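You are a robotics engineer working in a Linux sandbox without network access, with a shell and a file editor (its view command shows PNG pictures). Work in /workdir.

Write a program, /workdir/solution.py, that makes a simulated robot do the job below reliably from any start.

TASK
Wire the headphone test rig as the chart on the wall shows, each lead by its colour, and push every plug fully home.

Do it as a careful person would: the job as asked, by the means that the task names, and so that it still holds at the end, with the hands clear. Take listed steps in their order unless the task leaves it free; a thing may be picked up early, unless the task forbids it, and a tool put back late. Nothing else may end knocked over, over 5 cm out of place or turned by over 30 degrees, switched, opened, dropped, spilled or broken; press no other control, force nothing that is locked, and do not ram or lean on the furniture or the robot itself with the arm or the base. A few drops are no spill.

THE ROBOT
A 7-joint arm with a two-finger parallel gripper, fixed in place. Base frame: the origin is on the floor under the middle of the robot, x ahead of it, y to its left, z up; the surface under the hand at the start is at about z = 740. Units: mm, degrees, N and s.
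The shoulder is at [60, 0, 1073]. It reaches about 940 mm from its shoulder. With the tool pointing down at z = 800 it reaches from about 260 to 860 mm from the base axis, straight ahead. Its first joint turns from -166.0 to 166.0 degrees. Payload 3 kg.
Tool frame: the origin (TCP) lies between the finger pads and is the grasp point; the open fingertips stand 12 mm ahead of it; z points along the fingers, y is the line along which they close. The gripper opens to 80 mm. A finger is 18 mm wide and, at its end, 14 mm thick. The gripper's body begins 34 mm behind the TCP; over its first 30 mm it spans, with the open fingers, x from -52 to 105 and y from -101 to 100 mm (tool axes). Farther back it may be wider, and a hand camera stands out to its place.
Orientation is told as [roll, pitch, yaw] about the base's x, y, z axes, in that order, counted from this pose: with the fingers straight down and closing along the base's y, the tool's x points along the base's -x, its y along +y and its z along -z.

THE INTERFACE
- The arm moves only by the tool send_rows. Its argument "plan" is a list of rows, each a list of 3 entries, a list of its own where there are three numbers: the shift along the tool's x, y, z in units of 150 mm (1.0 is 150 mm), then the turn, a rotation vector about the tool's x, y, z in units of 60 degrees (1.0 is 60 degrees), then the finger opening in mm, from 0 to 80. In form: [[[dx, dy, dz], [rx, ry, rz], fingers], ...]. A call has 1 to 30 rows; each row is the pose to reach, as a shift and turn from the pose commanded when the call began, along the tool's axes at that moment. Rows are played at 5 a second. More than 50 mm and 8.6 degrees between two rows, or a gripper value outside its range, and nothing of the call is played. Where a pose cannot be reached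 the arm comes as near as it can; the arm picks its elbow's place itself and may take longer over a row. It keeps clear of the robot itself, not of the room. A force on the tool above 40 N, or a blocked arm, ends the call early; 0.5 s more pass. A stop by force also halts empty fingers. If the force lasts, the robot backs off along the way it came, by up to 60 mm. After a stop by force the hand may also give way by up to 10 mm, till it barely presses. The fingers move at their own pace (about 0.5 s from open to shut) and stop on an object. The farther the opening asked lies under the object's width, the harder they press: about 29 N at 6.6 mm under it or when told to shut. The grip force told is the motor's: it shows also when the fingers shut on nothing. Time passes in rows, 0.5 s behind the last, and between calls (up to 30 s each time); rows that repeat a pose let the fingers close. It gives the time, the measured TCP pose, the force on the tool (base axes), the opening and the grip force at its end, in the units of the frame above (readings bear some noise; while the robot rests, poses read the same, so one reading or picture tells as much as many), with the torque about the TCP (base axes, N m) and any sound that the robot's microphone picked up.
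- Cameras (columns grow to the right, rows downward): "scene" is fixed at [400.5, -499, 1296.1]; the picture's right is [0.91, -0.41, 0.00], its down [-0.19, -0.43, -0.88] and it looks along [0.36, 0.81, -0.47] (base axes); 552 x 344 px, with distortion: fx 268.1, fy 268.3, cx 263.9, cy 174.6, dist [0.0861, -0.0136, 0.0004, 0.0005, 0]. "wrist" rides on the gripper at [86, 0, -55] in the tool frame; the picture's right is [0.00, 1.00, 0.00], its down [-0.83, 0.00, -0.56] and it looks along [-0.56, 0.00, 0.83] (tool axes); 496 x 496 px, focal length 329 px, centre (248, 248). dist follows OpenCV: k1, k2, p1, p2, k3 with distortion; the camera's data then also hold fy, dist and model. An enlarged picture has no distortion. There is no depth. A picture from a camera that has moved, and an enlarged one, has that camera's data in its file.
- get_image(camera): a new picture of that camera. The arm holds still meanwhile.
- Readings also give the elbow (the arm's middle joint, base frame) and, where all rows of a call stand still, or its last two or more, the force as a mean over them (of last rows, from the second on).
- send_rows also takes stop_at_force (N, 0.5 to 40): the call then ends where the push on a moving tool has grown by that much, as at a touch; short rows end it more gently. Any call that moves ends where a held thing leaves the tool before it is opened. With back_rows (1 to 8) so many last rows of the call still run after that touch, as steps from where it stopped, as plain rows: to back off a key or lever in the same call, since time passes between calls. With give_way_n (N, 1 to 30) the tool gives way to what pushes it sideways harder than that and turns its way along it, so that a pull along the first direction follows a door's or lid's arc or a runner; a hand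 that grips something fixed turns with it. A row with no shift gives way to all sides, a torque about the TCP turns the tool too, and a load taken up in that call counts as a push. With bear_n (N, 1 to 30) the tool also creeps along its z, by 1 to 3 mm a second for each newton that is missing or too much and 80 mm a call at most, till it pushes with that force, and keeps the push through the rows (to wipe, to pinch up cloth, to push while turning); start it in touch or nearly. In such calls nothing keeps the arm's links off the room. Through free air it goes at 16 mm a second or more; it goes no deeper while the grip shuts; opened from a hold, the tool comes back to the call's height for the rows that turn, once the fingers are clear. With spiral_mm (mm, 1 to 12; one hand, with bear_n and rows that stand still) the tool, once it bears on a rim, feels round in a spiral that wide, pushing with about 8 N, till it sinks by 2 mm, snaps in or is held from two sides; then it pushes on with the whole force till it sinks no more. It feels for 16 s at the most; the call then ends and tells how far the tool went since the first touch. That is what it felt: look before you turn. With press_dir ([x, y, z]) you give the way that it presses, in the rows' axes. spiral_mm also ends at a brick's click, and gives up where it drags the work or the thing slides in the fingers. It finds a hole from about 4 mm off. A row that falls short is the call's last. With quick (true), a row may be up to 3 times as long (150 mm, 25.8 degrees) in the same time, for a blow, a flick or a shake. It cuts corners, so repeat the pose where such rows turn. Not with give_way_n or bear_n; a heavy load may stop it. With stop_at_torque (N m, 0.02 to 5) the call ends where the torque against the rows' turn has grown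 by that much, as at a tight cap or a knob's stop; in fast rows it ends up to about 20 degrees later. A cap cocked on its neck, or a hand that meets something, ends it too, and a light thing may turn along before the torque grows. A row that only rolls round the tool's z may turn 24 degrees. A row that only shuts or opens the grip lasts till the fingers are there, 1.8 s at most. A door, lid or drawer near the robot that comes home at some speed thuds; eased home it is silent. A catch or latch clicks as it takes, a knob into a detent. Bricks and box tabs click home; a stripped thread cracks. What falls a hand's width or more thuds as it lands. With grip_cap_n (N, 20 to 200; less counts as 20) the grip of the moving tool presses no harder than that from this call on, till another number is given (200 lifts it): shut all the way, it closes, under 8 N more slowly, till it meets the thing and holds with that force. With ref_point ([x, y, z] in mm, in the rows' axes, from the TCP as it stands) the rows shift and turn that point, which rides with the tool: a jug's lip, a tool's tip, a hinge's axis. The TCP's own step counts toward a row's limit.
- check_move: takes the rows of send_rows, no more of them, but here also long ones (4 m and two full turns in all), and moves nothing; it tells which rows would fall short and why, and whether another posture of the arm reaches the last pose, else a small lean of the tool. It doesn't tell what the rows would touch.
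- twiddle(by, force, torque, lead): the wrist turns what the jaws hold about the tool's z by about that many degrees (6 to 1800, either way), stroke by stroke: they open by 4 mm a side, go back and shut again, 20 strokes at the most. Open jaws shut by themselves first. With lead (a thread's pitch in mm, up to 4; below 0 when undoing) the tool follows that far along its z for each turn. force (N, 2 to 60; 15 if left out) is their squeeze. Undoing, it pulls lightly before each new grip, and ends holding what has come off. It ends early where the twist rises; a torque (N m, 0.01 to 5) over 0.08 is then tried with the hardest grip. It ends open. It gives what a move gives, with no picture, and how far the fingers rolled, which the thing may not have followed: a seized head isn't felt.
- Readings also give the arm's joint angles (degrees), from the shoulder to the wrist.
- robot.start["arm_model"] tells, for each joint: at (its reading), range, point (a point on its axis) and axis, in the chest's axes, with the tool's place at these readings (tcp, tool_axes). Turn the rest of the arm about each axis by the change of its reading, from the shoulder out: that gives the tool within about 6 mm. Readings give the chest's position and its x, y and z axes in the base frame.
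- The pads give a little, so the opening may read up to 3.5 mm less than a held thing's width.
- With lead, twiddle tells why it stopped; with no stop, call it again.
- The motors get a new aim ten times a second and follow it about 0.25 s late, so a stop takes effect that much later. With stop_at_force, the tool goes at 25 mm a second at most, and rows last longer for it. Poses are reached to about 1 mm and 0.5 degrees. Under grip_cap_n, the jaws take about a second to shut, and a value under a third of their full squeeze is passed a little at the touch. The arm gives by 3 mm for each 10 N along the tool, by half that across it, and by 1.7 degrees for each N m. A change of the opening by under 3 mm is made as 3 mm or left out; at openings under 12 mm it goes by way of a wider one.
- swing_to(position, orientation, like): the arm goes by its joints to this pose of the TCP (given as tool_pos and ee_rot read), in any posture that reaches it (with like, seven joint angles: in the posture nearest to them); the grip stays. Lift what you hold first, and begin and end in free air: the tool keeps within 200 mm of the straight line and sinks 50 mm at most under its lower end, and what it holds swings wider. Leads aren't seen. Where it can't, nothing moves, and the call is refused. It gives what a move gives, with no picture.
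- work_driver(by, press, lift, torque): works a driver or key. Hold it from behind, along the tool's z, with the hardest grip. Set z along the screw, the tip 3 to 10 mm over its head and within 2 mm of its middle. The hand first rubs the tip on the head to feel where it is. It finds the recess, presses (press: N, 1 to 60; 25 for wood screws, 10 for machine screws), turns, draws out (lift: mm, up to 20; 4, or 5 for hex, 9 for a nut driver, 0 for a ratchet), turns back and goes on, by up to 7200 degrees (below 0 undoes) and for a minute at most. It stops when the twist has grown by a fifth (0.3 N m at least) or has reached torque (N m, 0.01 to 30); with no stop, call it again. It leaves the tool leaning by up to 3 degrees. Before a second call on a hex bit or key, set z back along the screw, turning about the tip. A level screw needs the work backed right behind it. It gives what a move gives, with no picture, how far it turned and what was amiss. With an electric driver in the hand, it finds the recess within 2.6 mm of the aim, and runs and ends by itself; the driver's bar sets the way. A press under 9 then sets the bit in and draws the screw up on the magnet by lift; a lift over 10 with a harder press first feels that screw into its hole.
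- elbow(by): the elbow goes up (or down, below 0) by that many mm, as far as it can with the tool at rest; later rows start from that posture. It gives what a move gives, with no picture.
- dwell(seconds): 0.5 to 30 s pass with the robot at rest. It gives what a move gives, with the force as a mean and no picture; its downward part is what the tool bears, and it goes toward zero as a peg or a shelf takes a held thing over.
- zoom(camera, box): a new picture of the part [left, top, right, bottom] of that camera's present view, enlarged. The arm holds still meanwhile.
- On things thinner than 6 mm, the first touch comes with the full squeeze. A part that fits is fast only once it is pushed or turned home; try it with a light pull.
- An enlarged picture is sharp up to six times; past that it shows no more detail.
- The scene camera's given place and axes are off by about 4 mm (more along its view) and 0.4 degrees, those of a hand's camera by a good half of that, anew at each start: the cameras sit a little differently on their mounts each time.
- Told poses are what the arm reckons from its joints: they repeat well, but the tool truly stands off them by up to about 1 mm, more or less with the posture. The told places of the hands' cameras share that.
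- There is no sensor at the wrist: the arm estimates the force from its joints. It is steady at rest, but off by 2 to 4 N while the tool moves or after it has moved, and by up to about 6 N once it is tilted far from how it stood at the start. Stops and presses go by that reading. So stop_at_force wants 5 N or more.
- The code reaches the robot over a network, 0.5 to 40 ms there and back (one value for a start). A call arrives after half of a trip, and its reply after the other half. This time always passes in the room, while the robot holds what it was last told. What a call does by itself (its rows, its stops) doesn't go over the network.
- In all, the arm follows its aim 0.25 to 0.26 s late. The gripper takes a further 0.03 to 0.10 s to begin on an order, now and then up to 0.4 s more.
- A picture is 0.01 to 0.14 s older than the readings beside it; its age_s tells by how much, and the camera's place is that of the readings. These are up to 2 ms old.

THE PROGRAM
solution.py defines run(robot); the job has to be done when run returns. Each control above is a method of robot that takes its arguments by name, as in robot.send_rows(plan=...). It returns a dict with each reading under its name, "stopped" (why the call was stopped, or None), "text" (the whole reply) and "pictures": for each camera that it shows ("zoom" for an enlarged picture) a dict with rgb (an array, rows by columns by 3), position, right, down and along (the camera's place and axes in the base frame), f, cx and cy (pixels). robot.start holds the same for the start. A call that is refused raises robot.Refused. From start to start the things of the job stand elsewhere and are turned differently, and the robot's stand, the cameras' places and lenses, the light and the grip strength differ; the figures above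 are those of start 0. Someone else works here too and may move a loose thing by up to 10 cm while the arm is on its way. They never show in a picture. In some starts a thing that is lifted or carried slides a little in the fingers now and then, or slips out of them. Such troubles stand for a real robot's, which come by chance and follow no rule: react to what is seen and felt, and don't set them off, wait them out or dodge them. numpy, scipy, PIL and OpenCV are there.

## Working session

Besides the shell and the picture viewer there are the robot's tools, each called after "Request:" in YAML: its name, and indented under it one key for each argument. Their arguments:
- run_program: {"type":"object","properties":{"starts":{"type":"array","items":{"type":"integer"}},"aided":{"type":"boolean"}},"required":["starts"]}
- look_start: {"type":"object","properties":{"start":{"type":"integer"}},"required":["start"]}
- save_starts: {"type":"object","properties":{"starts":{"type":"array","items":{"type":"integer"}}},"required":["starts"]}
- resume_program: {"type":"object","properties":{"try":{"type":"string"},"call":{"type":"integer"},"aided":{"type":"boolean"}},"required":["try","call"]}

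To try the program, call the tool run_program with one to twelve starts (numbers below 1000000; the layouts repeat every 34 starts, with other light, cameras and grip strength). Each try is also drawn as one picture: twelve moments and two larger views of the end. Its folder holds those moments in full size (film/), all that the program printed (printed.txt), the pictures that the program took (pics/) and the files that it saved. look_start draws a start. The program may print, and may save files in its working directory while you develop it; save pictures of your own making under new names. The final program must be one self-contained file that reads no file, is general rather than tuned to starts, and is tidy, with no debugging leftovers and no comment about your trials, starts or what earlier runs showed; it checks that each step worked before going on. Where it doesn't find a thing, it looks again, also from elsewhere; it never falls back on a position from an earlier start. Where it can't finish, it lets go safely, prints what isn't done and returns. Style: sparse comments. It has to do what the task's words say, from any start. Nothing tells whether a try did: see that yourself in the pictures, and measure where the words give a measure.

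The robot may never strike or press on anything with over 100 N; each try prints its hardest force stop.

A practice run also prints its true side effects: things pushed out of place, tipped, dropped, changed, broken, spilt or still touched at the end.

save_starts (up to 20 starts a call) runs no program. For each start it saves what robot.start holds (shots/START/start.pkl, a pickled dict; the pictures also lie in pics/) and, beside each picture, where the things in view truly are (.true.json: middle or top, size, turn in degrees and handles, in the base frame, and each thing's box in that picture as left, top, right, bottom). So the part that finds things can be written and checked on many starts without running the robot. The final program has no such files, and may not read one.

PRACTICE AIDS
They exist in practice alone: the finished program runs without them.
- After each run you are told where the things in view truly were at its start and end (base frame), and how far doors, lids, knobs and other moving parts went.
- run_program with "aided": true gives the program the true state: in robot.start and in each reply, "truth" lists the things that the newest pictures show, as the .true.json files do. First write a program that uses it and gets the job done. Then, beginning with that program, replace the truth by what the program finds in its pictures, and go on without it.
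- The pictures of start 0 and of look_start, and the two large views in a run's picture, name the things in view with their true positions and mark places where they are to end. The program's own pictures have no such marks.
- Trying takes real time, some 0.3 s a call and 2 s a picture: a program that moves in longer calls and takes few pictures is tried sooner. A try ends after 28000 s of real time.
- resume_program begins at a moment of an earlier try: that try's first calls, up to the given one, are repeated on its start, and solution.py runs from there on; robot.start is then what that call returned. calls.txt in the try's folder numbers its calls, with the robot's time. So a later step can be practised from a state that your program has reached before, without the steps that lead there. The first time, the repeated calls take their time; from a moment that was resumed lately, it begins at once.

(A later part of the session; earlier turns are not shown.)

View /workdir/view/m.png

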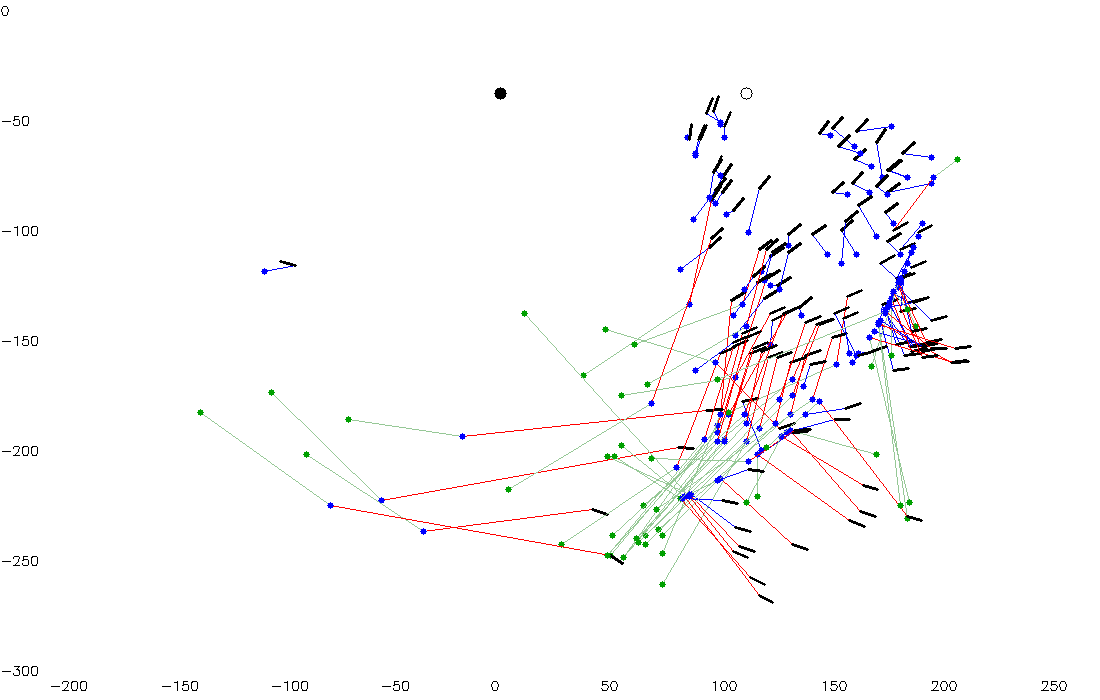

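```bash
cd /workdir && wc -l src/*.py && cat src/a_geom.py src/h_arm.py
```

```text
  152 src/a_geom.py
   35 src/b_rig.py
  140 src/c_calib.py
   32 src/d_chart.py
  167 src/e_plugs.py
  111 src/f_leads.py
  198 src/g_grasp.py
  137 src/h_arm.py
  457 src/i_job.py
  121 src/z_fault.py
   89 src/z_test.py
 1639 total
"""Wires the headphone test rig as the wall chart shows. Units: mm, degrees, N."""
import collections
import copy
import functools
import itertools

import cv2
import numpy as np
from scipy import ndimage
from scipy.optimize import least_squares
from scipy.spatial import cKDTree
from scipy.spatial.transform import Rotation

AHEAD, LEFT, UP = np.eye(3)
BENCH_Z = 740.0

# The rig. Its frame: x into the front panels, y to the left, origin on the floor under their middle.
BOX_TOP = BENCH_Z + 78
BOX_DEPTH = 120
RIG_HALF = 302
SOCKET_Y = np.array([273, 231, 161, 119, 77, 35, -35, -77, -119, -161, -231, -273], float)
SOCKET_Z = BENCH_Z + 45
WIDE_SOCKETS = range(4, 8)
DARK_PANELS = range(2, 10)


def unit(v):
    return v / np.linalg.norm(v, axis=-1, keepdims=True)


def heading(yaw):
    a = np.radians(yaw)
    return np.array([np.cos(a), np.sin(a), 0.0])


def bearing(v):
    return np.degrees(np.arctan2(v[1], v[0]))


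def wrap(angle):
    return (angle + 180) % 360 - 180


def turn(rotvec):
    return Rotation.from_rotvec(rotvec, degrees=True).as_matrix()


def turn_of(matrix):
    return Rotation.from_matrix(matrix).as_rotvec(degrees=True)


def tool_axes(roll, pitch, yaw):
    return Rotation.from_euler('xyz', [roll, pitch, yaw], degrees=True).as_matrix() @ np.diag([-1.0, 1.0, -1.0])


class Frame:
    """A rigid pose: axes as the columns of R, origin p."""

    def __init__(self, R=None, p=(0, 0, 0)):
        self.R = np.eye(3) if R is None else R
        self.p = np.array(p, float)

    def __matmul__(self, other):
        return Frame(self.R @ other.R, self.R @ other.p + self.p)

    def __call__(self, points):
        return np.asarray(points, float) @ self.R.T + self.p

    def inverse(self):
        return Frame(self.R.T, -self.R.T @ self.p)

    def shifted(self, by):
        return Frame(self.R, self.p + by)

    def at_height(self, z):
        return Frame(self.R, [*self.p[:2], z])


def pose(p, yaw=0.0, pitch=0.0):
    return Frame(tool_axes(0, pitch, yaw), p)


def sample(image, uv, fill=None):
    """Bilinear lookup; pixel centres lie at half-integers."""
    uv = np.asarray(uv, np.float32)
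    flat = uv.reshape(-1, 2) - 0.5
    count = len(flat)
    width = min(count, 1023) + 1
    grid = np.resize(flat, (count // width + 1, width, 2))
    mode = cv2.BORDER_REPLICATE if fill is None else cv2.BORDER_CONSTANT
    out = cv2.remap(image, grid, None, cv2.INTER_LINEAR, borderMode=mode, borderValue=(fill or 0,) * 4)
    return out.reshape((-1,) + image.shape[2:])[:count].reshape(uv.shape[:-1] + image.shape[2:])


class View:
    """A picture with its camera's pose (x right, y down, z along) and the tool's pose at that moment."""

    def __init__(self, picture, camera=None, tool=None, gap=None):
        self.rgb = np.asarray(picture['rgb'], np.float32)
        self.camera = camera or told_camera(picture)
        self.focal = np.array([picture['f'], picture.get('fy', picture['f'])], float)
        self.centre = np.array([picture['cx'], picture['cy']], float)
        self.dist = picture.get('dist')
        self.tool, self.gap = tool, gap
        self.size = np.array(self.rgb.shape[1::-1])

    def project(self, points):
        q = (np.asarray(points, float) - self.camera.p) @ self.camera.R
        xy = np.clip(q[..., :2] / np.maximum(q[..., 2:], 1e-3), -20, 20)
        if self.dist is not None:
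            r2 = np.minimum((xy ** 2).sum(-1, keepdims=True), 4)
            xy = xy * (1 + self.dist[0] * r2 + self.dist[1] * r2 ** 2)
        return xy * self.focal + self.centre

    def rays(self, uv):
        xy = (np.asarray(uv, float) - self.centre) / self.focal
        return np.concatenate([xy, np.ones_like(xy[..., :1])], -1) @ self.camera.R.T

    def on_plane(self, uv, axis, level):
        d = self.rays(uv)
        return self.camera.p + d * (level - self.camera.p[axis]) / d[..., axis:axis + 1]

    def shows(self, points, margin=2):
        """Which points lie in the picture and are not behind a finger."""
        uv = self.project(points)
        seen = ((uv > margin) & (uv < self.size - margin)).all(-1)
        if self.tool is None:
            return seen
        to_tool = self.tool.inverse()
        eye, d = to_tool(self.camera.p), (np.asarray(points) - self.camera.p) @ self.tool.R
        run = np.minimum(d[..., :1], -1e-6)
        near, far = eye + d * (9 - eye[0]) / run, eye + d * (-9 - eye[0]) / run
        return seen & ~((near[..., 2] < 13.5) & (np.abs(far[..., 1]) > 0.47 * self.gap))


def told_camera(picture):
    axes = np.column_stack([picture['right'], picture['down'], picture['along']])
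    return Frame(Rotation.from_matrix(axes).as_matrix(), picture['position'])


def chroma(rgb):
    """Log ratios red/green and blue/green, which shade leaves nearly alone."""
    logs = np.log(rgb + 8.0)
    return np.stack([logs[..., 0] - logs[..., 1], logs[..., 2] - logs[..., 1]], -1)


def ramp(x, low, high):
    return np.clip((x - low) / (high - low), 0, 1)


def plane_grid(xs, ys, zs):
    return np.squeeze(np.stack(np.meshgrid(xs, ys, zs, indexing='ij'), -1))
class Blocked(Exception):
    """A move through free air met something or fell short."""


class Arm:
    """Moves the tool and takes pictures, both in the rig's frame once that is known."""

    def __init__(self, robot):
        self.robot = robot
        self.rig = Frame()
        self.reading = robot.start
        self.gap = 80.0
        self.aim = self.tool
        self.mount = self.tool.inverse() @ told_camera(robot.start['pictures']['wrist'])
        self.mount_error = Frame()
        self.lens = View(robot.start['pictures']['wrist'])
        self.sounds = ''
        model = robot.start['arm_model']
        shoulder, elbow, wrist = np.array(model['point'])[[1, 3, 5]]
        hand = np.array(model['tool_axes']) @ (np.array(model['tcp']) - wrist)
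        self.shoulder = shoulder + robot.start['chest position']
        self.length = np.linalg.norm(elbow - shoulder) + np.linalg.norm(wrist - elbow)
        self.wrist_middle = np.mean(model['range'][-1])
        self.wrist_offset, self.hand_length = np.hypot(hand[0], hand[1]), hand[2]

    @property
    def tool(self):
        return self.rig.inverse() @ Frame(tool_axes(*self.reading['ee_rot']), self.reading['tool_pos'])

    @property
    def force(self):
        return np.array(self.reading['force']) @ self.rig.R

    @property
    def holding(self):
        return self.gap == 0 and self.reading['finger_gap'] > 1

    def set_rig(self, rig):
        self.aim = rig.inverse() @ self.rig @ self.aim
        self.rig = rig

    def spare_reach(self, tool):
        """By how much the arm could still stretch at this pose."""
        axis = tool.R[:, 2]
        v = tool.p - self.hand_length * axis - self.rig.inverse()(self.shoulder)
        along = v @ axis
        return self.length - np.hypot(np.linalg.norm(v - along * axis) - self.wrist_offset, along)

    def wrist_turn(self, tool):
        """How far the last joint stands from the middle of its range at this pose."""
        azimuth = bearing(tool.p - self.rig.inverse()(self.shoulder))
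        return wrap(bearing(tool.R[:, 1]) - 90 - azimuth + self.wrist_middle)

    def can_turn_to(self, tool):
        return abs(self.wrist_turn(tool)) < 150

    def path(self, stations, step):
        poses, last = [], self.aim
        for goal in stations:
            swing = self.wrist_turn(goal) - self.wrist_turn(last)
            swing += wrap(bearing(goal.R[:, 1]) - bearing(last.R[:, 1]) - swing)
            shift, lean = goal.p - last.p, turn_of(turn(-UP * swing) @ goal.R @ last.R.T)
            count = int(max(np.linalg.norm(shift) / step, np.linalg.norm(lean + UP * swing) / 8)) + 1
            poses += [Frame(turn(UP * swing * k) @ turn(lean * k) @ last.R, last.p + shift * k)
                      for k in np.arange(1, count + 1) / count]
            last = goal
        return poses

    def play(self, poses, **options):
        """Sends the poses as rows. Tells whether all of them were played."""
        for first in range(0, len(poses), 30):
            batch = poses[first:first + 30]
            rows = [self.aim.inverse() @ goal for goal in batch]
            plan = [[(row.p / 150).tolist(), (turn_of(row.R) / 60).tolist(), float(self.gap)] for row in rows]
            self.reading = self.robot.send_rows(plan=plan, **options)
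            self.aim = batch[-1]
            self.sounds += ' '.join(line for line in self.reading['text'].splitlines() if 'heard' in line)
            if self.reading['stopped']:
                self.aim = self.tool
                return False
        return True

    def go(self, *stations, gap=None, step=40.0, rest=0):
        """A move through free air."""
        self.gap = self.gap if gap is None else gap
        goal = stations[-1]
        done = self.play(self.path(stations, step) + [goal] * rest)
        shift, spin = self.tool.p - goal.p, turn_of(self.tool.R @ goal.R.T)
        # The robot's own aim isn't told; with no load it is where the tool stands, give or take some friction.
        trust = 0.3 if np.linalg.norm(shift) < 1.3 and np.linalg.norm(spin) < 0.6 else 1.0
        self.aim = Frame(turn(spin * trust) @ goal.R, goal.p + shift * trust)
        if not done or np.linalg.norm(shift) > 12:
            raise Blocked(self.reading['stopped'] or 'the pose is out of reach')

    def feel(self, *stations, force=8, step=4):
        """A slow move that ends where it meets a resistance. Tells whether it got to its end."""
        return self.play(self.path(stations, step), stop_at_force=force)

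    def bear(self, way, force, spiral):
        self.play([self.aim] * 5, bear_n=force, press_dir=(way @ self.aim.R).tolist(), spiral_mm=spiral)

    def grip(self, gap):
        self.gap = gap
        self.play([self.aim] * 2)
        return self.reading['finger_gap']

    def view_of(self, picture):
        told = self.rig.inverse() @ told_camera(picture)
        return View(picture, told @ self.mount_error, told @ self.mount.inverse(), self.reading['finger_gap'])

    def look(self):
        return self.view_of(self.robot.get_image(camera='wrist')['pictures']['wrist'])

    def find_mount(self):
        """Takes the camera's told place on the hand anew, with the arm at rest."""
        camera = told_camera(self.robot.get_image(camera='wrist')['pictures']['wrist'])
        self.mount = (self.rig @ self.tool).inverse() @ camera
        trace('mount', self.mount.p.round(2), self.mount.R[:, 2].round(4))

    def zoom(self, target, span):
        """An enlarged picture of what lies within `span` of the target."""
        self.lens.camera = self.tool @ self.mount @ self.mount_error
        half = min(span * self.lens.focal[0] / np.linalg.norm(target - self.lens.camera.p), self.lens.size[0] / 2)
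        middle = np.clip(self.lens.project(target), half, self.lens.size - half)
        box = np.concatenate([middle - half, middle + half]).astype(int).tolist()
        return self.view_of(self.robot.zoom(camera='wrist', box=box)['pictures']['zoom'])

    def viewpoint(self, target, distance, slant, yaw=0.0, off_axis=26):
        """A pose that shows the target clear of the fingers, from `slant` off the vertical or as near as reach allows."""
        for slant in np.arange(slant, slant + 50, 6):
            a = np.radians(slant)
            eye = np.asarray(target) - distance * (np.sin(a) * heading(yaw) - np.cos(a) * UP)
            R = tool_axes(0, off_axis - slant, yaw)
            tool = Frame(R, eye - R @ self.mount.p)
            if self.spare_reach(tool) > 25:
                break
        return tool
```

```bash
cd /workdir && cat src/i_job.py
```

```text
HOVER = 70
FLUSH = 2.3  # a plug that measures no farther from its panel is home
ATTEMPTS = 12


class Setback(Exception):
    """A step didn't work and has to be begun again."""


class Job:
    def __init__(self, robot):
        self.robot = robot
        self.arm = Arm(robot)
        self.troubles = (Setback, Blocked, robot.Refused)
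        self.wood = self.current = self.grasp = None
        self.wiring, self.kinds, self.seated, self.gaps, self.grasps = {}, {}, {}, {}, {}
        self.sights, self.leads, self.last_seen, self.reasons = [], {}, {}, {}
        self.attempts, self.tows, self.doubts = (collections.Counter() for _ in range(3))
        self.awkward, self.hitches = set(), []

    def locate_rig(self):
        arm, pictures = self.arm, self.robot.start['pictures']
        views = [arm.view_of(pictures['wrist']), View(pictures['scene'])]
        score, rig = find_rig(views)
        trace('rig', score)
        azimuth = bearing(arm.tool.p)
        middle = bearing(views[1].camera([0, 0, 900]))
        for goal in middle + np.array([0, 35, 70, -35, -70]):
            if score > 0.38 and self.measure_rig(rig):
                return
            arm.set_rig(Frame())
            arc = np.linspace(azimuth, goal, 4)
            arm.go(*[pose(450 * heading(a) + UP * (BENCH_Z + 380), a, 5) for a in arc], rest=2)
            views.append(arm.look())
            azimuth, (score, rig) = goal, find_rig(views[2:])
            trace('rig', score)
        raise Setback('the rig is not to be found')

    def measure_rig(self, rig):
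        """Looks at the sockets from close by. Tells whether they were where the rough frame puts them."""
        arm, views = self.arm, []
        arm.set_rig(rig)
        for y in np.array([190, 0, -190]) * (1 if arm.tool.p[1] > 0 else -1):
            arm.go(arm.viewpoint([0, y, SOCKET_Z], 250, 45, off_axis=32), rest=2)
            if not views:
                arm.find_mount()
            views.append(arm.look())
        frame, error, seen = calibrate(views, Frame())
        trace('rig', len(seen), (rig @ frame).p.round(1), bearing((rig @ frame).R[:, 0]))
        if len(seen) < 10:
            return False
        arm.set_rig(rig @ Frame(frame.R, frame.p * [1, 1, 0]))
        arm.mount_error = error
        self.wood = wood_colour(views)
        return True

    def study_chart(self):
        arm = self.arm
        for y, distance, slant in (-20, 520, 62), (-20, 600, 70), (130, 520, 66), (-170, 520, 66), (0, 440, 75):
            arm.go(arm.viewpoint([WALL_X, y, BOX_TOP + 170], distance, slant, off_axis=42), rest=2)
            if wiring := read_chart(arm.look(), self.wood):
                break
        else:
            raise Setback('the chart cannot be read')
        trace(wiring)
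        self.wiring = wiring
        self.kinds = {colour: Plug(colour, sockets[0] in WIDE_SOCKETS) for colour, sockets in wiring.items()}
        self.last_seen = {colour: 1.3 * SOCKET_Y[sockets].mean() for colour, sockets in wiring.items()}

    def open_sockets(self, colour):
        return [socket for socket in self.wiring[colour] if socket not in self.seated]

    def unfinished(self):
        return [colour for colour in self.wiring if self.open_sockets(colour)]

    def site(self, colour, also_wired=()):
        loops = [pair for other, pair in self.wiring.items() if other in also_wired or not self.open_sockets(other)]
        return Site(loops, [lead for other, lead in self.leads.items() if other != colour])

    def anchor(self, colour):
        """Where the cable leaves the lead's seated plug, if it has one."""
        return next((plug.along(-BODY_HALF - BOOT) for plug in self.seated.values() if plug.colour == colour), None)

    def ghosts(self, view, colour):
        """Where on the bench the colour's seated plugs seem to lie in this view."""
        return [plug.at(view.on_plane(view.project(plug.centre), 2, BENCH_Z + plug.radius), plug.axis)
                for plug in self.seated.values() if plug.colour == colour]

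    def loose_plugs(self, tints, colour):
        """Gives (trust, plug) for each plug of the colour that lies on the bench in this view."""
        found = []
        for plug in find_plugs(tints, self.kinds[colour])[:5]:
            if all(np.linalg.norm(plug.centre - ghost.centre) > 12 for ghost in self.ghosts(tints.view, colour)):
                plug, quality = fit_plug([tints], plug, [3, 3, 0.01, 10, 0.01], (3, 1.5))
                if quality > 0.42:
                    found.append((quality - np.linalg.norm((plug.centre - tints.view.camera.p)[:2]) / 600, plug))
        return found

    def sight_over(self, place):
        return min(self.sights, key=lambda tints: np.linalg.norm((tints.view.camera.p - place)[:2]))

    def lookouts(self, wanted, missing):
        """Yields (x, y, distance, slant): over where the leads were last seen, then elsewhere while any is missing."""
        ys, stops = sorted(self.last_seen[colour] for colour in wanted), []
        while ys:
            group = [y for y in ys if y < ys[0] + 230]
            stops.append(np.clip((group[0] + group[-1]) / 2, -280, 300))
            ys = ys[len(group):]
        if abs(stops[0] - self.arm.tool.p[1]) > abs(stops[-1] - self.arm.tool.p[1]):
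            stops.reverse()
        for y in stops:
            yield -140, y, 360 if len(wanted) > 1 else 310, 0
        for side, slant in (70, 25), (-70, 40):
            if missing():
                yield -90, np.clip(self.last_seen[missing()[0]] + side, -280, 300), 300, slant
        for x, y in (-200, -260), (-200, 0), (-200, 260), (-40, 260), (-40, 0), (-40, -260):
            if len(missing()) == len(wanted) or (x < -100 and missing() and not self.seated):
                yield x, y, 360, 0

    def scan(self, wanted):
        """Looks down on the bench for the wanted leads, and notes all leads seen."""
        self.sights, self.leads = [], {}
        found = {colour: [] for colour in self.unfinished()}

        def missing():
            return [colour for colour in wanted if len(found[colour]) < len(self.open_sockets(colour))]

        for x, y, distance, slant in self.lookouts(wanted, missing):
            self.arm.go(self.arm.viewpoint([x, y, BENCH_Z], distance, slant), gap=80, rest=2)
            self.sights.append(Tints(self.arm.look(), self.wood))
            for colour, known in found.items():
                ranked = sorted(known + self.loose_plugs(self.sights[-1], colour), key=lambda item: -item[0])
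                known[:] = [(trust, plug) for k, (trust, plug) in enumerate(ranked)
                            if all(np.linalg.norm(plug.centre - other.centre) > 11 for _, other in ranked[:k])]
        for colour, known in found.items():
            plugs = [plug for _, plug in known[:len(self.open_sockets(colour))]]
            hidden = len(plugs) == len(self.open_sockets(colour)) - 1
            if hidden and plugs:
                plugs.append(far_end(self.sights, plugs[0]))
            elif hidden:
                overhead = self.sight_over(self.anchor(colour) - 100 * AHEAD)
                plugs.append(far_end([overhead], self.ghosts(overhead.view, colour)[0]))
            if plugs:
                lead = self.leads[colour] = Lead(plugs, [trace_cable(self.sights, plug) for plug in plugs], hidden)
                self.last_seen[colour] = lead.points[:, 1].mean()
        trace('scan', len(self.sights), 'hidden', [colour for colour in wanted if colour in self.leads and self.leads[colour].hidden], 'missing', missing())
        show_scan(self)

    def rank_ends(self, lead):
        """The lead's ends that can be begun with as it lies, best first."""
        sockets, site, blocks = self.open_sockets(lead.colour), self.site(lead.colour), obstacles(self.seated)
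        if lead.hidden or lead.colour in self.awkward:
            return []
        if len(sockets) == 1:
            plug, = lead.plugs
            free = loop_distance(plug.along(np.array([-BODY_HALF - BOOT, 0])), site.loops) > 0
            return [0] if free and plan_grasp(self.arm, plug, blocks, sockets[0]) else []
        ends = []
        for end in sorted((0, -1), key=lambda end: wiring_cost(lead, sockets, end, site)):
            first, second = sequence(lead, sockets, end)
            plugs = [first, second.at(second.centre + 10 * AHEAD, second.axis)]
            if (max(map(site.covered, plugs + lead.plugs)) < 0.5 and wiring_cost(lead, sockets, end, site) < 10
                    and all(plan_grasp(self.arm, plug, blocks, sockets[end - k]) for k, plug in enumerate(plugs))):
                ends.append(end)
        return ends

    def next_lead(self, leads):
        """The lead to wire next: one that lies on top, and whose loop will cover few of the others."""
        ready = {lead: bool(self.rank_ends(lead)) for lead in leads}
        pairs = list(itertools.permutations(leads, 2))
        under = {(a, b): a.lies_under(b, self.sights) for a, b in pairs}
        covers = {}
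        for a, b in pairs:
            site, sockets = Site([self.wiring[a.colour]], []), self.open_sockets(b.colour)
            end = min((0, -1), key=lambda end: wiring_cost(b, sockets, end, site))
            covers[a, b] = max(map(site.covered, sequence(b, sockets, end) + b.plugs))

        def cost(order):
            tows = sum(max([covers[a, b] for a in order[:k]] + [not ready[b]]) for k, b in enumerate(order))
            tangles = sum(3 * under[pair] + 0.3 * covers[pair] for pair in itertools.combinations(order, 2))
            first = order[0]
            delay = 0.1 * (not ready[first]) + 1.5 * first.hidden + max(self.attempts[first.colour] - 3, 0)
            return tows + tangles + delay + abs(first.front[1] - self.arm.tool.p[1]) / 1e4

        order = min(itertools.permutations(leads), key=cost)  # dbg
        trace('order', [(lead.colour, int(ready[lead])) for lead in order], round(cost(order), 1), 'under', [(a.colour, b.colour) for a, b in pairs if under[a, b]])
        return min(itertools.permutations(leads), key=cost)[0]

    def step(self, todo):
        """Seats one plug, or lays one lead free for that."""
        wanted = [colour for colour in todo if len(self.open_sockets(colour)) == 1][:1] or todo
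        self.current = wanted[0]
        self.scan(wanted)
        leads = [self.leads[colour] for colour in wanted if colour in self.leads]
        if not leads:
            self.attempts[self.current] += 3
            raise Setback('no loose plug is to be seen')
        lead = self.next_lead(leads)
        colour = self.current = lead.colour
        for other in leads:
            in_the_way = loop_distance(other.bight[None], [self.wiring[colour]]) < 35
            if other is not lead and in_the_way and not other.hidden and self.tows[other.colour] < 2:
                self.current = other.colour
                return self.tow(other, [colour])
        ends, sockets = self.rank_ends(lead), self.open_sockets(colour)
        for socket in sockets:
            if lead.hidden and socket in self.grasps and self.inspect(colour, socket):
                return self.secure(colour, socket, False)
        if lead.hidden or colour in self.awkward or (not ends and self.tows[colour] < 2):
            return self.tow(lead)
        end = ends[0] if ends else min((0, -1), key=lambda end: wiring_cost(lead, sockets, end, self.site(colour)))
        plugs, socket = sequence(lead, sockets, end), sockets[end]
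        trace('==', colour, socket, [(p.centre[:2].round(), round(p.yaw)) for p in plugs], ends, round(wiring_cost(lead, sockets, end, self.site(colour)), 1))
        held = self.pick(plugs[0], socket)
        roll = plan_seat(self.arm, self.grasp.held, socket, obstacles(self.seated))[1]
        held = self.carry(held, socket, roll)
        self.secure(colour, socket, self.insert(held, socket, roll))
        self.last_seen[colour], self.tows[colour] = plugs[-1].centre[1], 0

    def tow(self, lead, also_wired=()):
        """Takes the lead by its cable and draws it to where its plugs can be gripped."""
        arm, colour = self.arm, lead.colour
        self.tows[colour] += 1
        self.awkward.discard(colour)
        later = Site([self.wiring[other] for other in self.unfinished() if other != colour], [])
        plan = plan_tow(arm, lead, self.open_sockets(colour), self.anchor(colour), self.site(colour, also_wired), later,
                        obstacles(self.seated), self.hitches)
        if plan is None:
            raise Setback('the hand has no room at the cable')
        start, goal = plan
        trace('FETCH', colour, start.p[:2].round(), goal.p[:2].round(), round(bearing(-start.R[:, 0])), round(bearing(-goal.R[:, 0])))
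        self.hitches.append(start.p)
        arm.go(start.shifted(UP * HOVER), gap=CABLE_OPENING, rest=2)
        tints = Tints(arm.look(), self.wood)
        shifts = np.arange(-7, 7.1, 0.5)
        strips = start(plane_grid(np.arange(-6, 7, 2), shifts, [FINGER_TIP - 3]))
        profile = ndimage.gaussian_filter1d(tints.at(colour, strips).mean(0), 2)
        if profile.max() < 0.4:
            raise Setback('the cable is not where it was seen')
        start = start.shifted(start.R[:, 1] * shifts[profile.argmax()])
        arm.go(start.shifted(UP * 15), step=20)
        arm.feel(start.shifted(UP * 0.7))
        trace('down', shifts[profile.argmax()], (arm.tool.p - start.p).round(1), arm.force.round(1))
        if not 1 < arm.grip(0) < 2 * CABLE_RADIUS + 1:
            trace('gripped', arm.reading['finger_gap'])
            raise Setback('the fingers did not close on the cable alone')
        arm.feel(start.shifted(UP * 35), goal.shifted(UP * 35), force=10, step=10)
        arm.feel(arm.aim.at_height(goal.p[2] + 6))
        self.hitches.pop()
        trace('towed', arm.reading['finger_gap'], (arm.tool.p - goal.p).round())
        arm.grip(CABLE_OPENING)
        arm.go(arm.aim.shifted(UP * HOVER), step=25)
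        self.last_seen[colour] = lead.moved(goal @ start.inverse()).points[:, 1].mean()

    def examine(self, plug, socket):
        """Looks at a loose plug from two places close by. Gives the plug as measured and what lies round it."""
        arm = self.arm
        hover = self.choose_grasp(plug, socket).tool.shifted(UP * (HOVER + 12))
        sides = [hover.shifted(side * 50 * heading(plug.yaw + 90) + UP * 5) for side in (-1, 1)]
        sights = []
        for tool in min(sides, key=lambda tool: tool.p[0] - arm.spare_reach(tool)), hover:
            arm.go(tool, gap=2 * plug.radius + 10, rest=2)
            sights.append(Tints(arm.zoom(plug.centre, 50), self.wood))
        plug, quality = fit_plug(sights, plug, [3, 3, 3, 8, 8])
        compare('stereo', plug)
        if quality < 0.5:
            if self.attempts[plug.colour] % 3 == 2:
                self.awkward.add(plug.colour)
            raise Setback('the plug is not where it was seen')
        if plug.centre[2] < BENCH_Z + plug.radius + 2.5 and abs(plug.axis[2]) < 0.05:
            flat = plug.at([*plug.centre[:2], BENCH_Z + plug.radius], heading(plug.yaw))
            plug = fit_plug(sights[1:], flat, [2, 2, 0.01, 5, 0.01], (2, 1.2))[0]
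        clutter = Clutter(sights + [self.sight_over(plug.centre)], plug.centre, 50)
        clutter.leave_out(plug)
        return plug, clutter

    def choose_grasp(self, plug, socket=None, clutter=None):
        grasp = plan_grasp(self.arm, plug, obstacles(self.seated), socket, clutter)
        if grasp is None:
            self.awkward.add(plug.colour)
            raise Setback('the hand has no room at the plug')
        trace('grasp' if clutter else 'rough', grasp.note)
        return grasp

    def take(self, grasp):
        """Goes down on the plug and grips it. Gives the plug in the tool frame."""
        arm = self.arm
        arm.go(grasp.tool.shifted(UP * HOVER), grasp.tool.shifted(UP * 18), gap=grasp.opening, step=20)
        arm.feel(grasp.tool)
        trace('down', (arm.tool.p - grasp.tool.p).round(1), arm.force.round(1))
        if arm.tool.p[2] - grasp.tool.p[2] > FINGER_TIP + 1 - grasp.depth:
            self.awkward.add(grasp.held.colour)
            raise Setback('the fingers do not get down beside the plug')
        excess = arm.grip(0) - 2 * grasp.held.radius
        trace('gripped', arm.reading['finger_gap'], (arm.tool.p - grasp.tool.p).round(1), arm.force.round(1))
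        if not -3.5 < excess < 1:
            if arm.holding or arm.tool.p[2] > grasp.tool.p[2] + 2:
                self.awkward.add(grasp.held.colour)
            raise Setback('the fingers did not close on the plug alone')
        held = grasp.held.moved(arm.tool.inverse() @ grasp.tool)
        return held.at(held.centre * [1, 0, 1], unit(held.axis * [1, 0, 1]))

    def pick(self, plug, socket):
        """Lifts a loose plug. Gives it in the tool frame."""
        arm = self.arm
        compare('overhead', plug)
        plug, clutter = self.examine(plug, socket)
        grasp = self.choose_grasp(plug, socket, clutter)
        show_grasp(clutter, grasp, plug)
        held = self.take(grasp)
        self.grasp = self.grasps[socket] = grasp
        shallow = arm.tool.p[2] - grasp.tool.p[2] > max(DEEPEST - grasp.depth, 1.5)
        way = [arm.tool.shifted(UP * 1.5)]
        if clutter.over_pin(plug) or loop_distance(plug.tip[None], self.site(plug.colour).loops) < 10:
            way.append(way[0].shifted(-(plug.pin + 10) * heading(plug.yaw)))
            trace('NOTE slide back', clutter.over_pin(plug))
        if not arm.feel(*way, way[-1].shifted(UP * HOVER), force=14, step=10):
            self.awkward.add(plug.colour)
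            raise Setback('the lead is caught or has slipped')
        if shallow:
            self.doubt(socket, 'the plug sits at the very tips of the fingers')
        return held

    def carry(self, held, socket, roll):
        """Brings the plug before its socket. Gives it in the tool frame as it is seen there."""
        arm = self.arm
        clear = arm.aim.shifted(AHEAD * min(-60 - arm.aim.p[0], 0))
        before = placing(held, socket_place(socket) - 18 * AHEAD, roll)
        arm.go(clear, before.shifted(UP * 30), before, step=20, rest=2)
        trace('carried', arm.reading['finger_gap'], arm.force.round(1), arm.reading['joint angles'])
        if arm.reading['finger_gap'] < held.radius:
            raise Setback('the plug slipped out of the fingers')
        tints = Tints(arm.zoom(arm.tool(held.along(BODY_HALF / 2)), 35), self.wood)
        compare('carried', held.moved(arm.tool))
        plug, quality = fit_plug([tints], held.moved(arm.tool), [2.5, 1, 1.2, 1, 3])
        compare('carried fit', plug)
        seen = plug.moved(arm.tool.inverse())
        last = placing(seen, held.seated(socket).tip, roll)
        feasible = np.isfinite(pose_cost(arm, last, 2 * held.radius, obstacles(self.seated)))
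        if quality > 0.45 and feasible and np.linalg.norm(seen.tip - held.tip) < 7:
            return seen
        self.doubt(socket, 'the plug has slid in the fingers')
        return held

    def doubt(self, socket, why):
        """Has the plug taken anew, unless that has been tried enough."""
        self.doubts[socket] += 1
        if self.doubts[socket] <= 3:
            raise Setback(why)

    def insert(self, held, socket, roll):
        """Threads the pin into the socket, pushes and lets go. Tells whether the plug snapped in."""
        arm, mouth = self.arm, socket_place(socket)
        arm.sounds = ''
        for width, lift in (3, 0.3), (5, 2), (5, -2):
            arm.go(placing(held, mouth + UP * lift - AHEAD, roll), step=4)
            arm.bear(AHEAD, 20, width)
            trace('spiral', (arm.tool(held.along(BODY_HALF)) - mouth).round(1), arm.force.round(1), arm.sounds, arm.reading['stopped'])
            if arm.tool(held.tip)[0] > 4 or not arm.holding:
                return self.push(held)
            arm.go(placing(held, mouth - 8 * AHEAD, roll), step=4)
        raise Setback('the pin did not find the socket')

    def push(self, held, gap=0.0):
        """A last firm push on the held plug, which is then let go. Tells whether it snapped in."""
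        arm = self.arm
        if arm.holding:
            firm = arm.aim.shifted((gap + 6.5) * AHEAD)
            arm.play(arm.path([firm], 2.5) + [firm] * 2)
            trace('push', arm.tool(held.along(BODY_HALF)).round(1), arm.force.round(1), arm.sounds)
            arm.play(arm.path([arm.aim.shifted(AHEAD * (arm.tool.p[0] - arm.aim.p[0]))], 4))
        arm.grip(2 * held.radius + 10)
        arm.aim, self.grasp = arm.tool, None
        arm.go(arm.aim.shifted(UP * 50), step=20)
        return 'snap' in arm.sounds

    def inspect(self, colour, socket):
        """How far from home the plug in this socket is; None if none is seen there."""
        arm, home = self.arm, self.kinds[colour].seated(socket)
        for side in 0, 30, -30:
            poses = [Frame(turn(-LEFT * lean), home.centre) @ pose([4, side, 70]) for lean in range(8, 33, 4)]
            arm.go(max(poses, key=lambda tool: min(arm.spare_reach(tool), 12)), step=25, rest=2)
            tints = Tints(arm.zoom(home.along(-10), 42), self.wood)
            centres = home.along(-np.arange(0.0, home.pin))
            body, tail = plug_scores(tints, home, centres, home.axis)
            plug, quality = fit_plug([tints], home.at(centres[(body + tail).argmax()], AHEAD), [3, 1, 0.01, 1, 0.01])
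            compare('seated', plug)
            if quality > 0.3 and tail.max() > 0.4:
                trace('RESULT', colour, socket, round(home.centre[0] - plug.centre[0], 1), round(quality, 2), body.max().round(2), tail.max().round(2), (body + tail).argmax(), arm.sounds)
                return home.centre[0] - plug.centre[0]
        trace('RESULT', colour, socket, 'not seen')
        return None

    def secure(self, colour, socket, snapped):
        """Makes sure that the plug is fully home, gripping it anew and pushing again where that is in doubt."""
        arm, home = self.arm, self.kinds[colour].seated(socket)
        for attempt in range(3):
            gap = self.inspect(colour, socket)
            flush, gap = gap is not None and gap < FLUSH, max(gap or 0, 0)
            if (flush and snapped) or (attempt and (flush or snapped)):
                self.seated[socket], self.gaps[socket] = home, gap
                return
            held = self.take(self.choose_grasp(home.at(home.along(-gap), AHEAD)))
            self.grasp, arm.sounds = self.grasps[socket], ''
            if attempt < 2:
                snapped = self.push(held, gap) or snapped
        raise Setback('the plug does not go home')

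    def let_go(self):
        """Lays down what is held and lifts the hand clear."""
        arm, grasp, self.grasp = self.arm, self.grasp, None
        if grasp and arm.holding:
            colour = grasp.held.colour
            rest = plan_rest(arm, grasp, self.anchor(colour), self.site(colour), obstacles(self.seated))
            trace('NOTE put down', grasp.tool.p.round(), rest.p.round())
            drawn = arm.aim.shifted(AHEAD * min(-70 - arm.aim.p[0], 0))
            above = rest.shifted(UP * HOVER)
            arm.feel(drawn, drawn.at_height(above.p[2]), above, force=25, step=10)
            arm.feel(arm.aim.at_height(rest.p[2]), force=10)
        arm.grip(max(arm.gap, arm.reading['finger_gap'] + 8, 22) if arm.gap < 60 else 80)
        arm.play(arm.path([arm.aim.at_height(max(arm.aim.p[2], BOX_TOP + 40))], 20))

    def guarded(self, action, *args):
        try:
            action(*args)
        except self.troubles as trouble:
            trace('SETBACK', self.current, trouble)
            self.reasons[self.current] = trouble
            self.let_go()
        self.attempts[self.current] += 1

    def review(self):
        """Looks at each seated plug once more, and sees to any that isn't home. Tells whether all were."""
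        fine = True
        for socket, plug in sorted(self.seated.items()):
            gap = self.inspect(plug.colour, socket)
            if gap is None or gap > self.gaps[socket] + 1:
                fine, self.current = False, plug.colour
                del self.seated[socket]
                self.guarded(self.secure, plug.colour, socket, False)
        return fine

    def work(self):
        self.locate_rig()
        self.study_chart()
        for _ in range(3):
            while todo := [colour for colour in self.unfinished() if self.attempts[colour] < ATTEMPTS]:
                self.guarded(self.step, todo)
            if self.review():
                break

    def finish(self):
        self.let_go()
        if self.wiring:
            self.arm.play(self.arm.path([self.arm.aim.shifted(UP * 60), pose([-250, 0, BENCH_Z + 250])], 30))
        for colour in self.unfinished():
            print(f'Not done: the {colour} lead is not fully plugged in ({self.reasons.get(colour, "it lies badly")}).')
```

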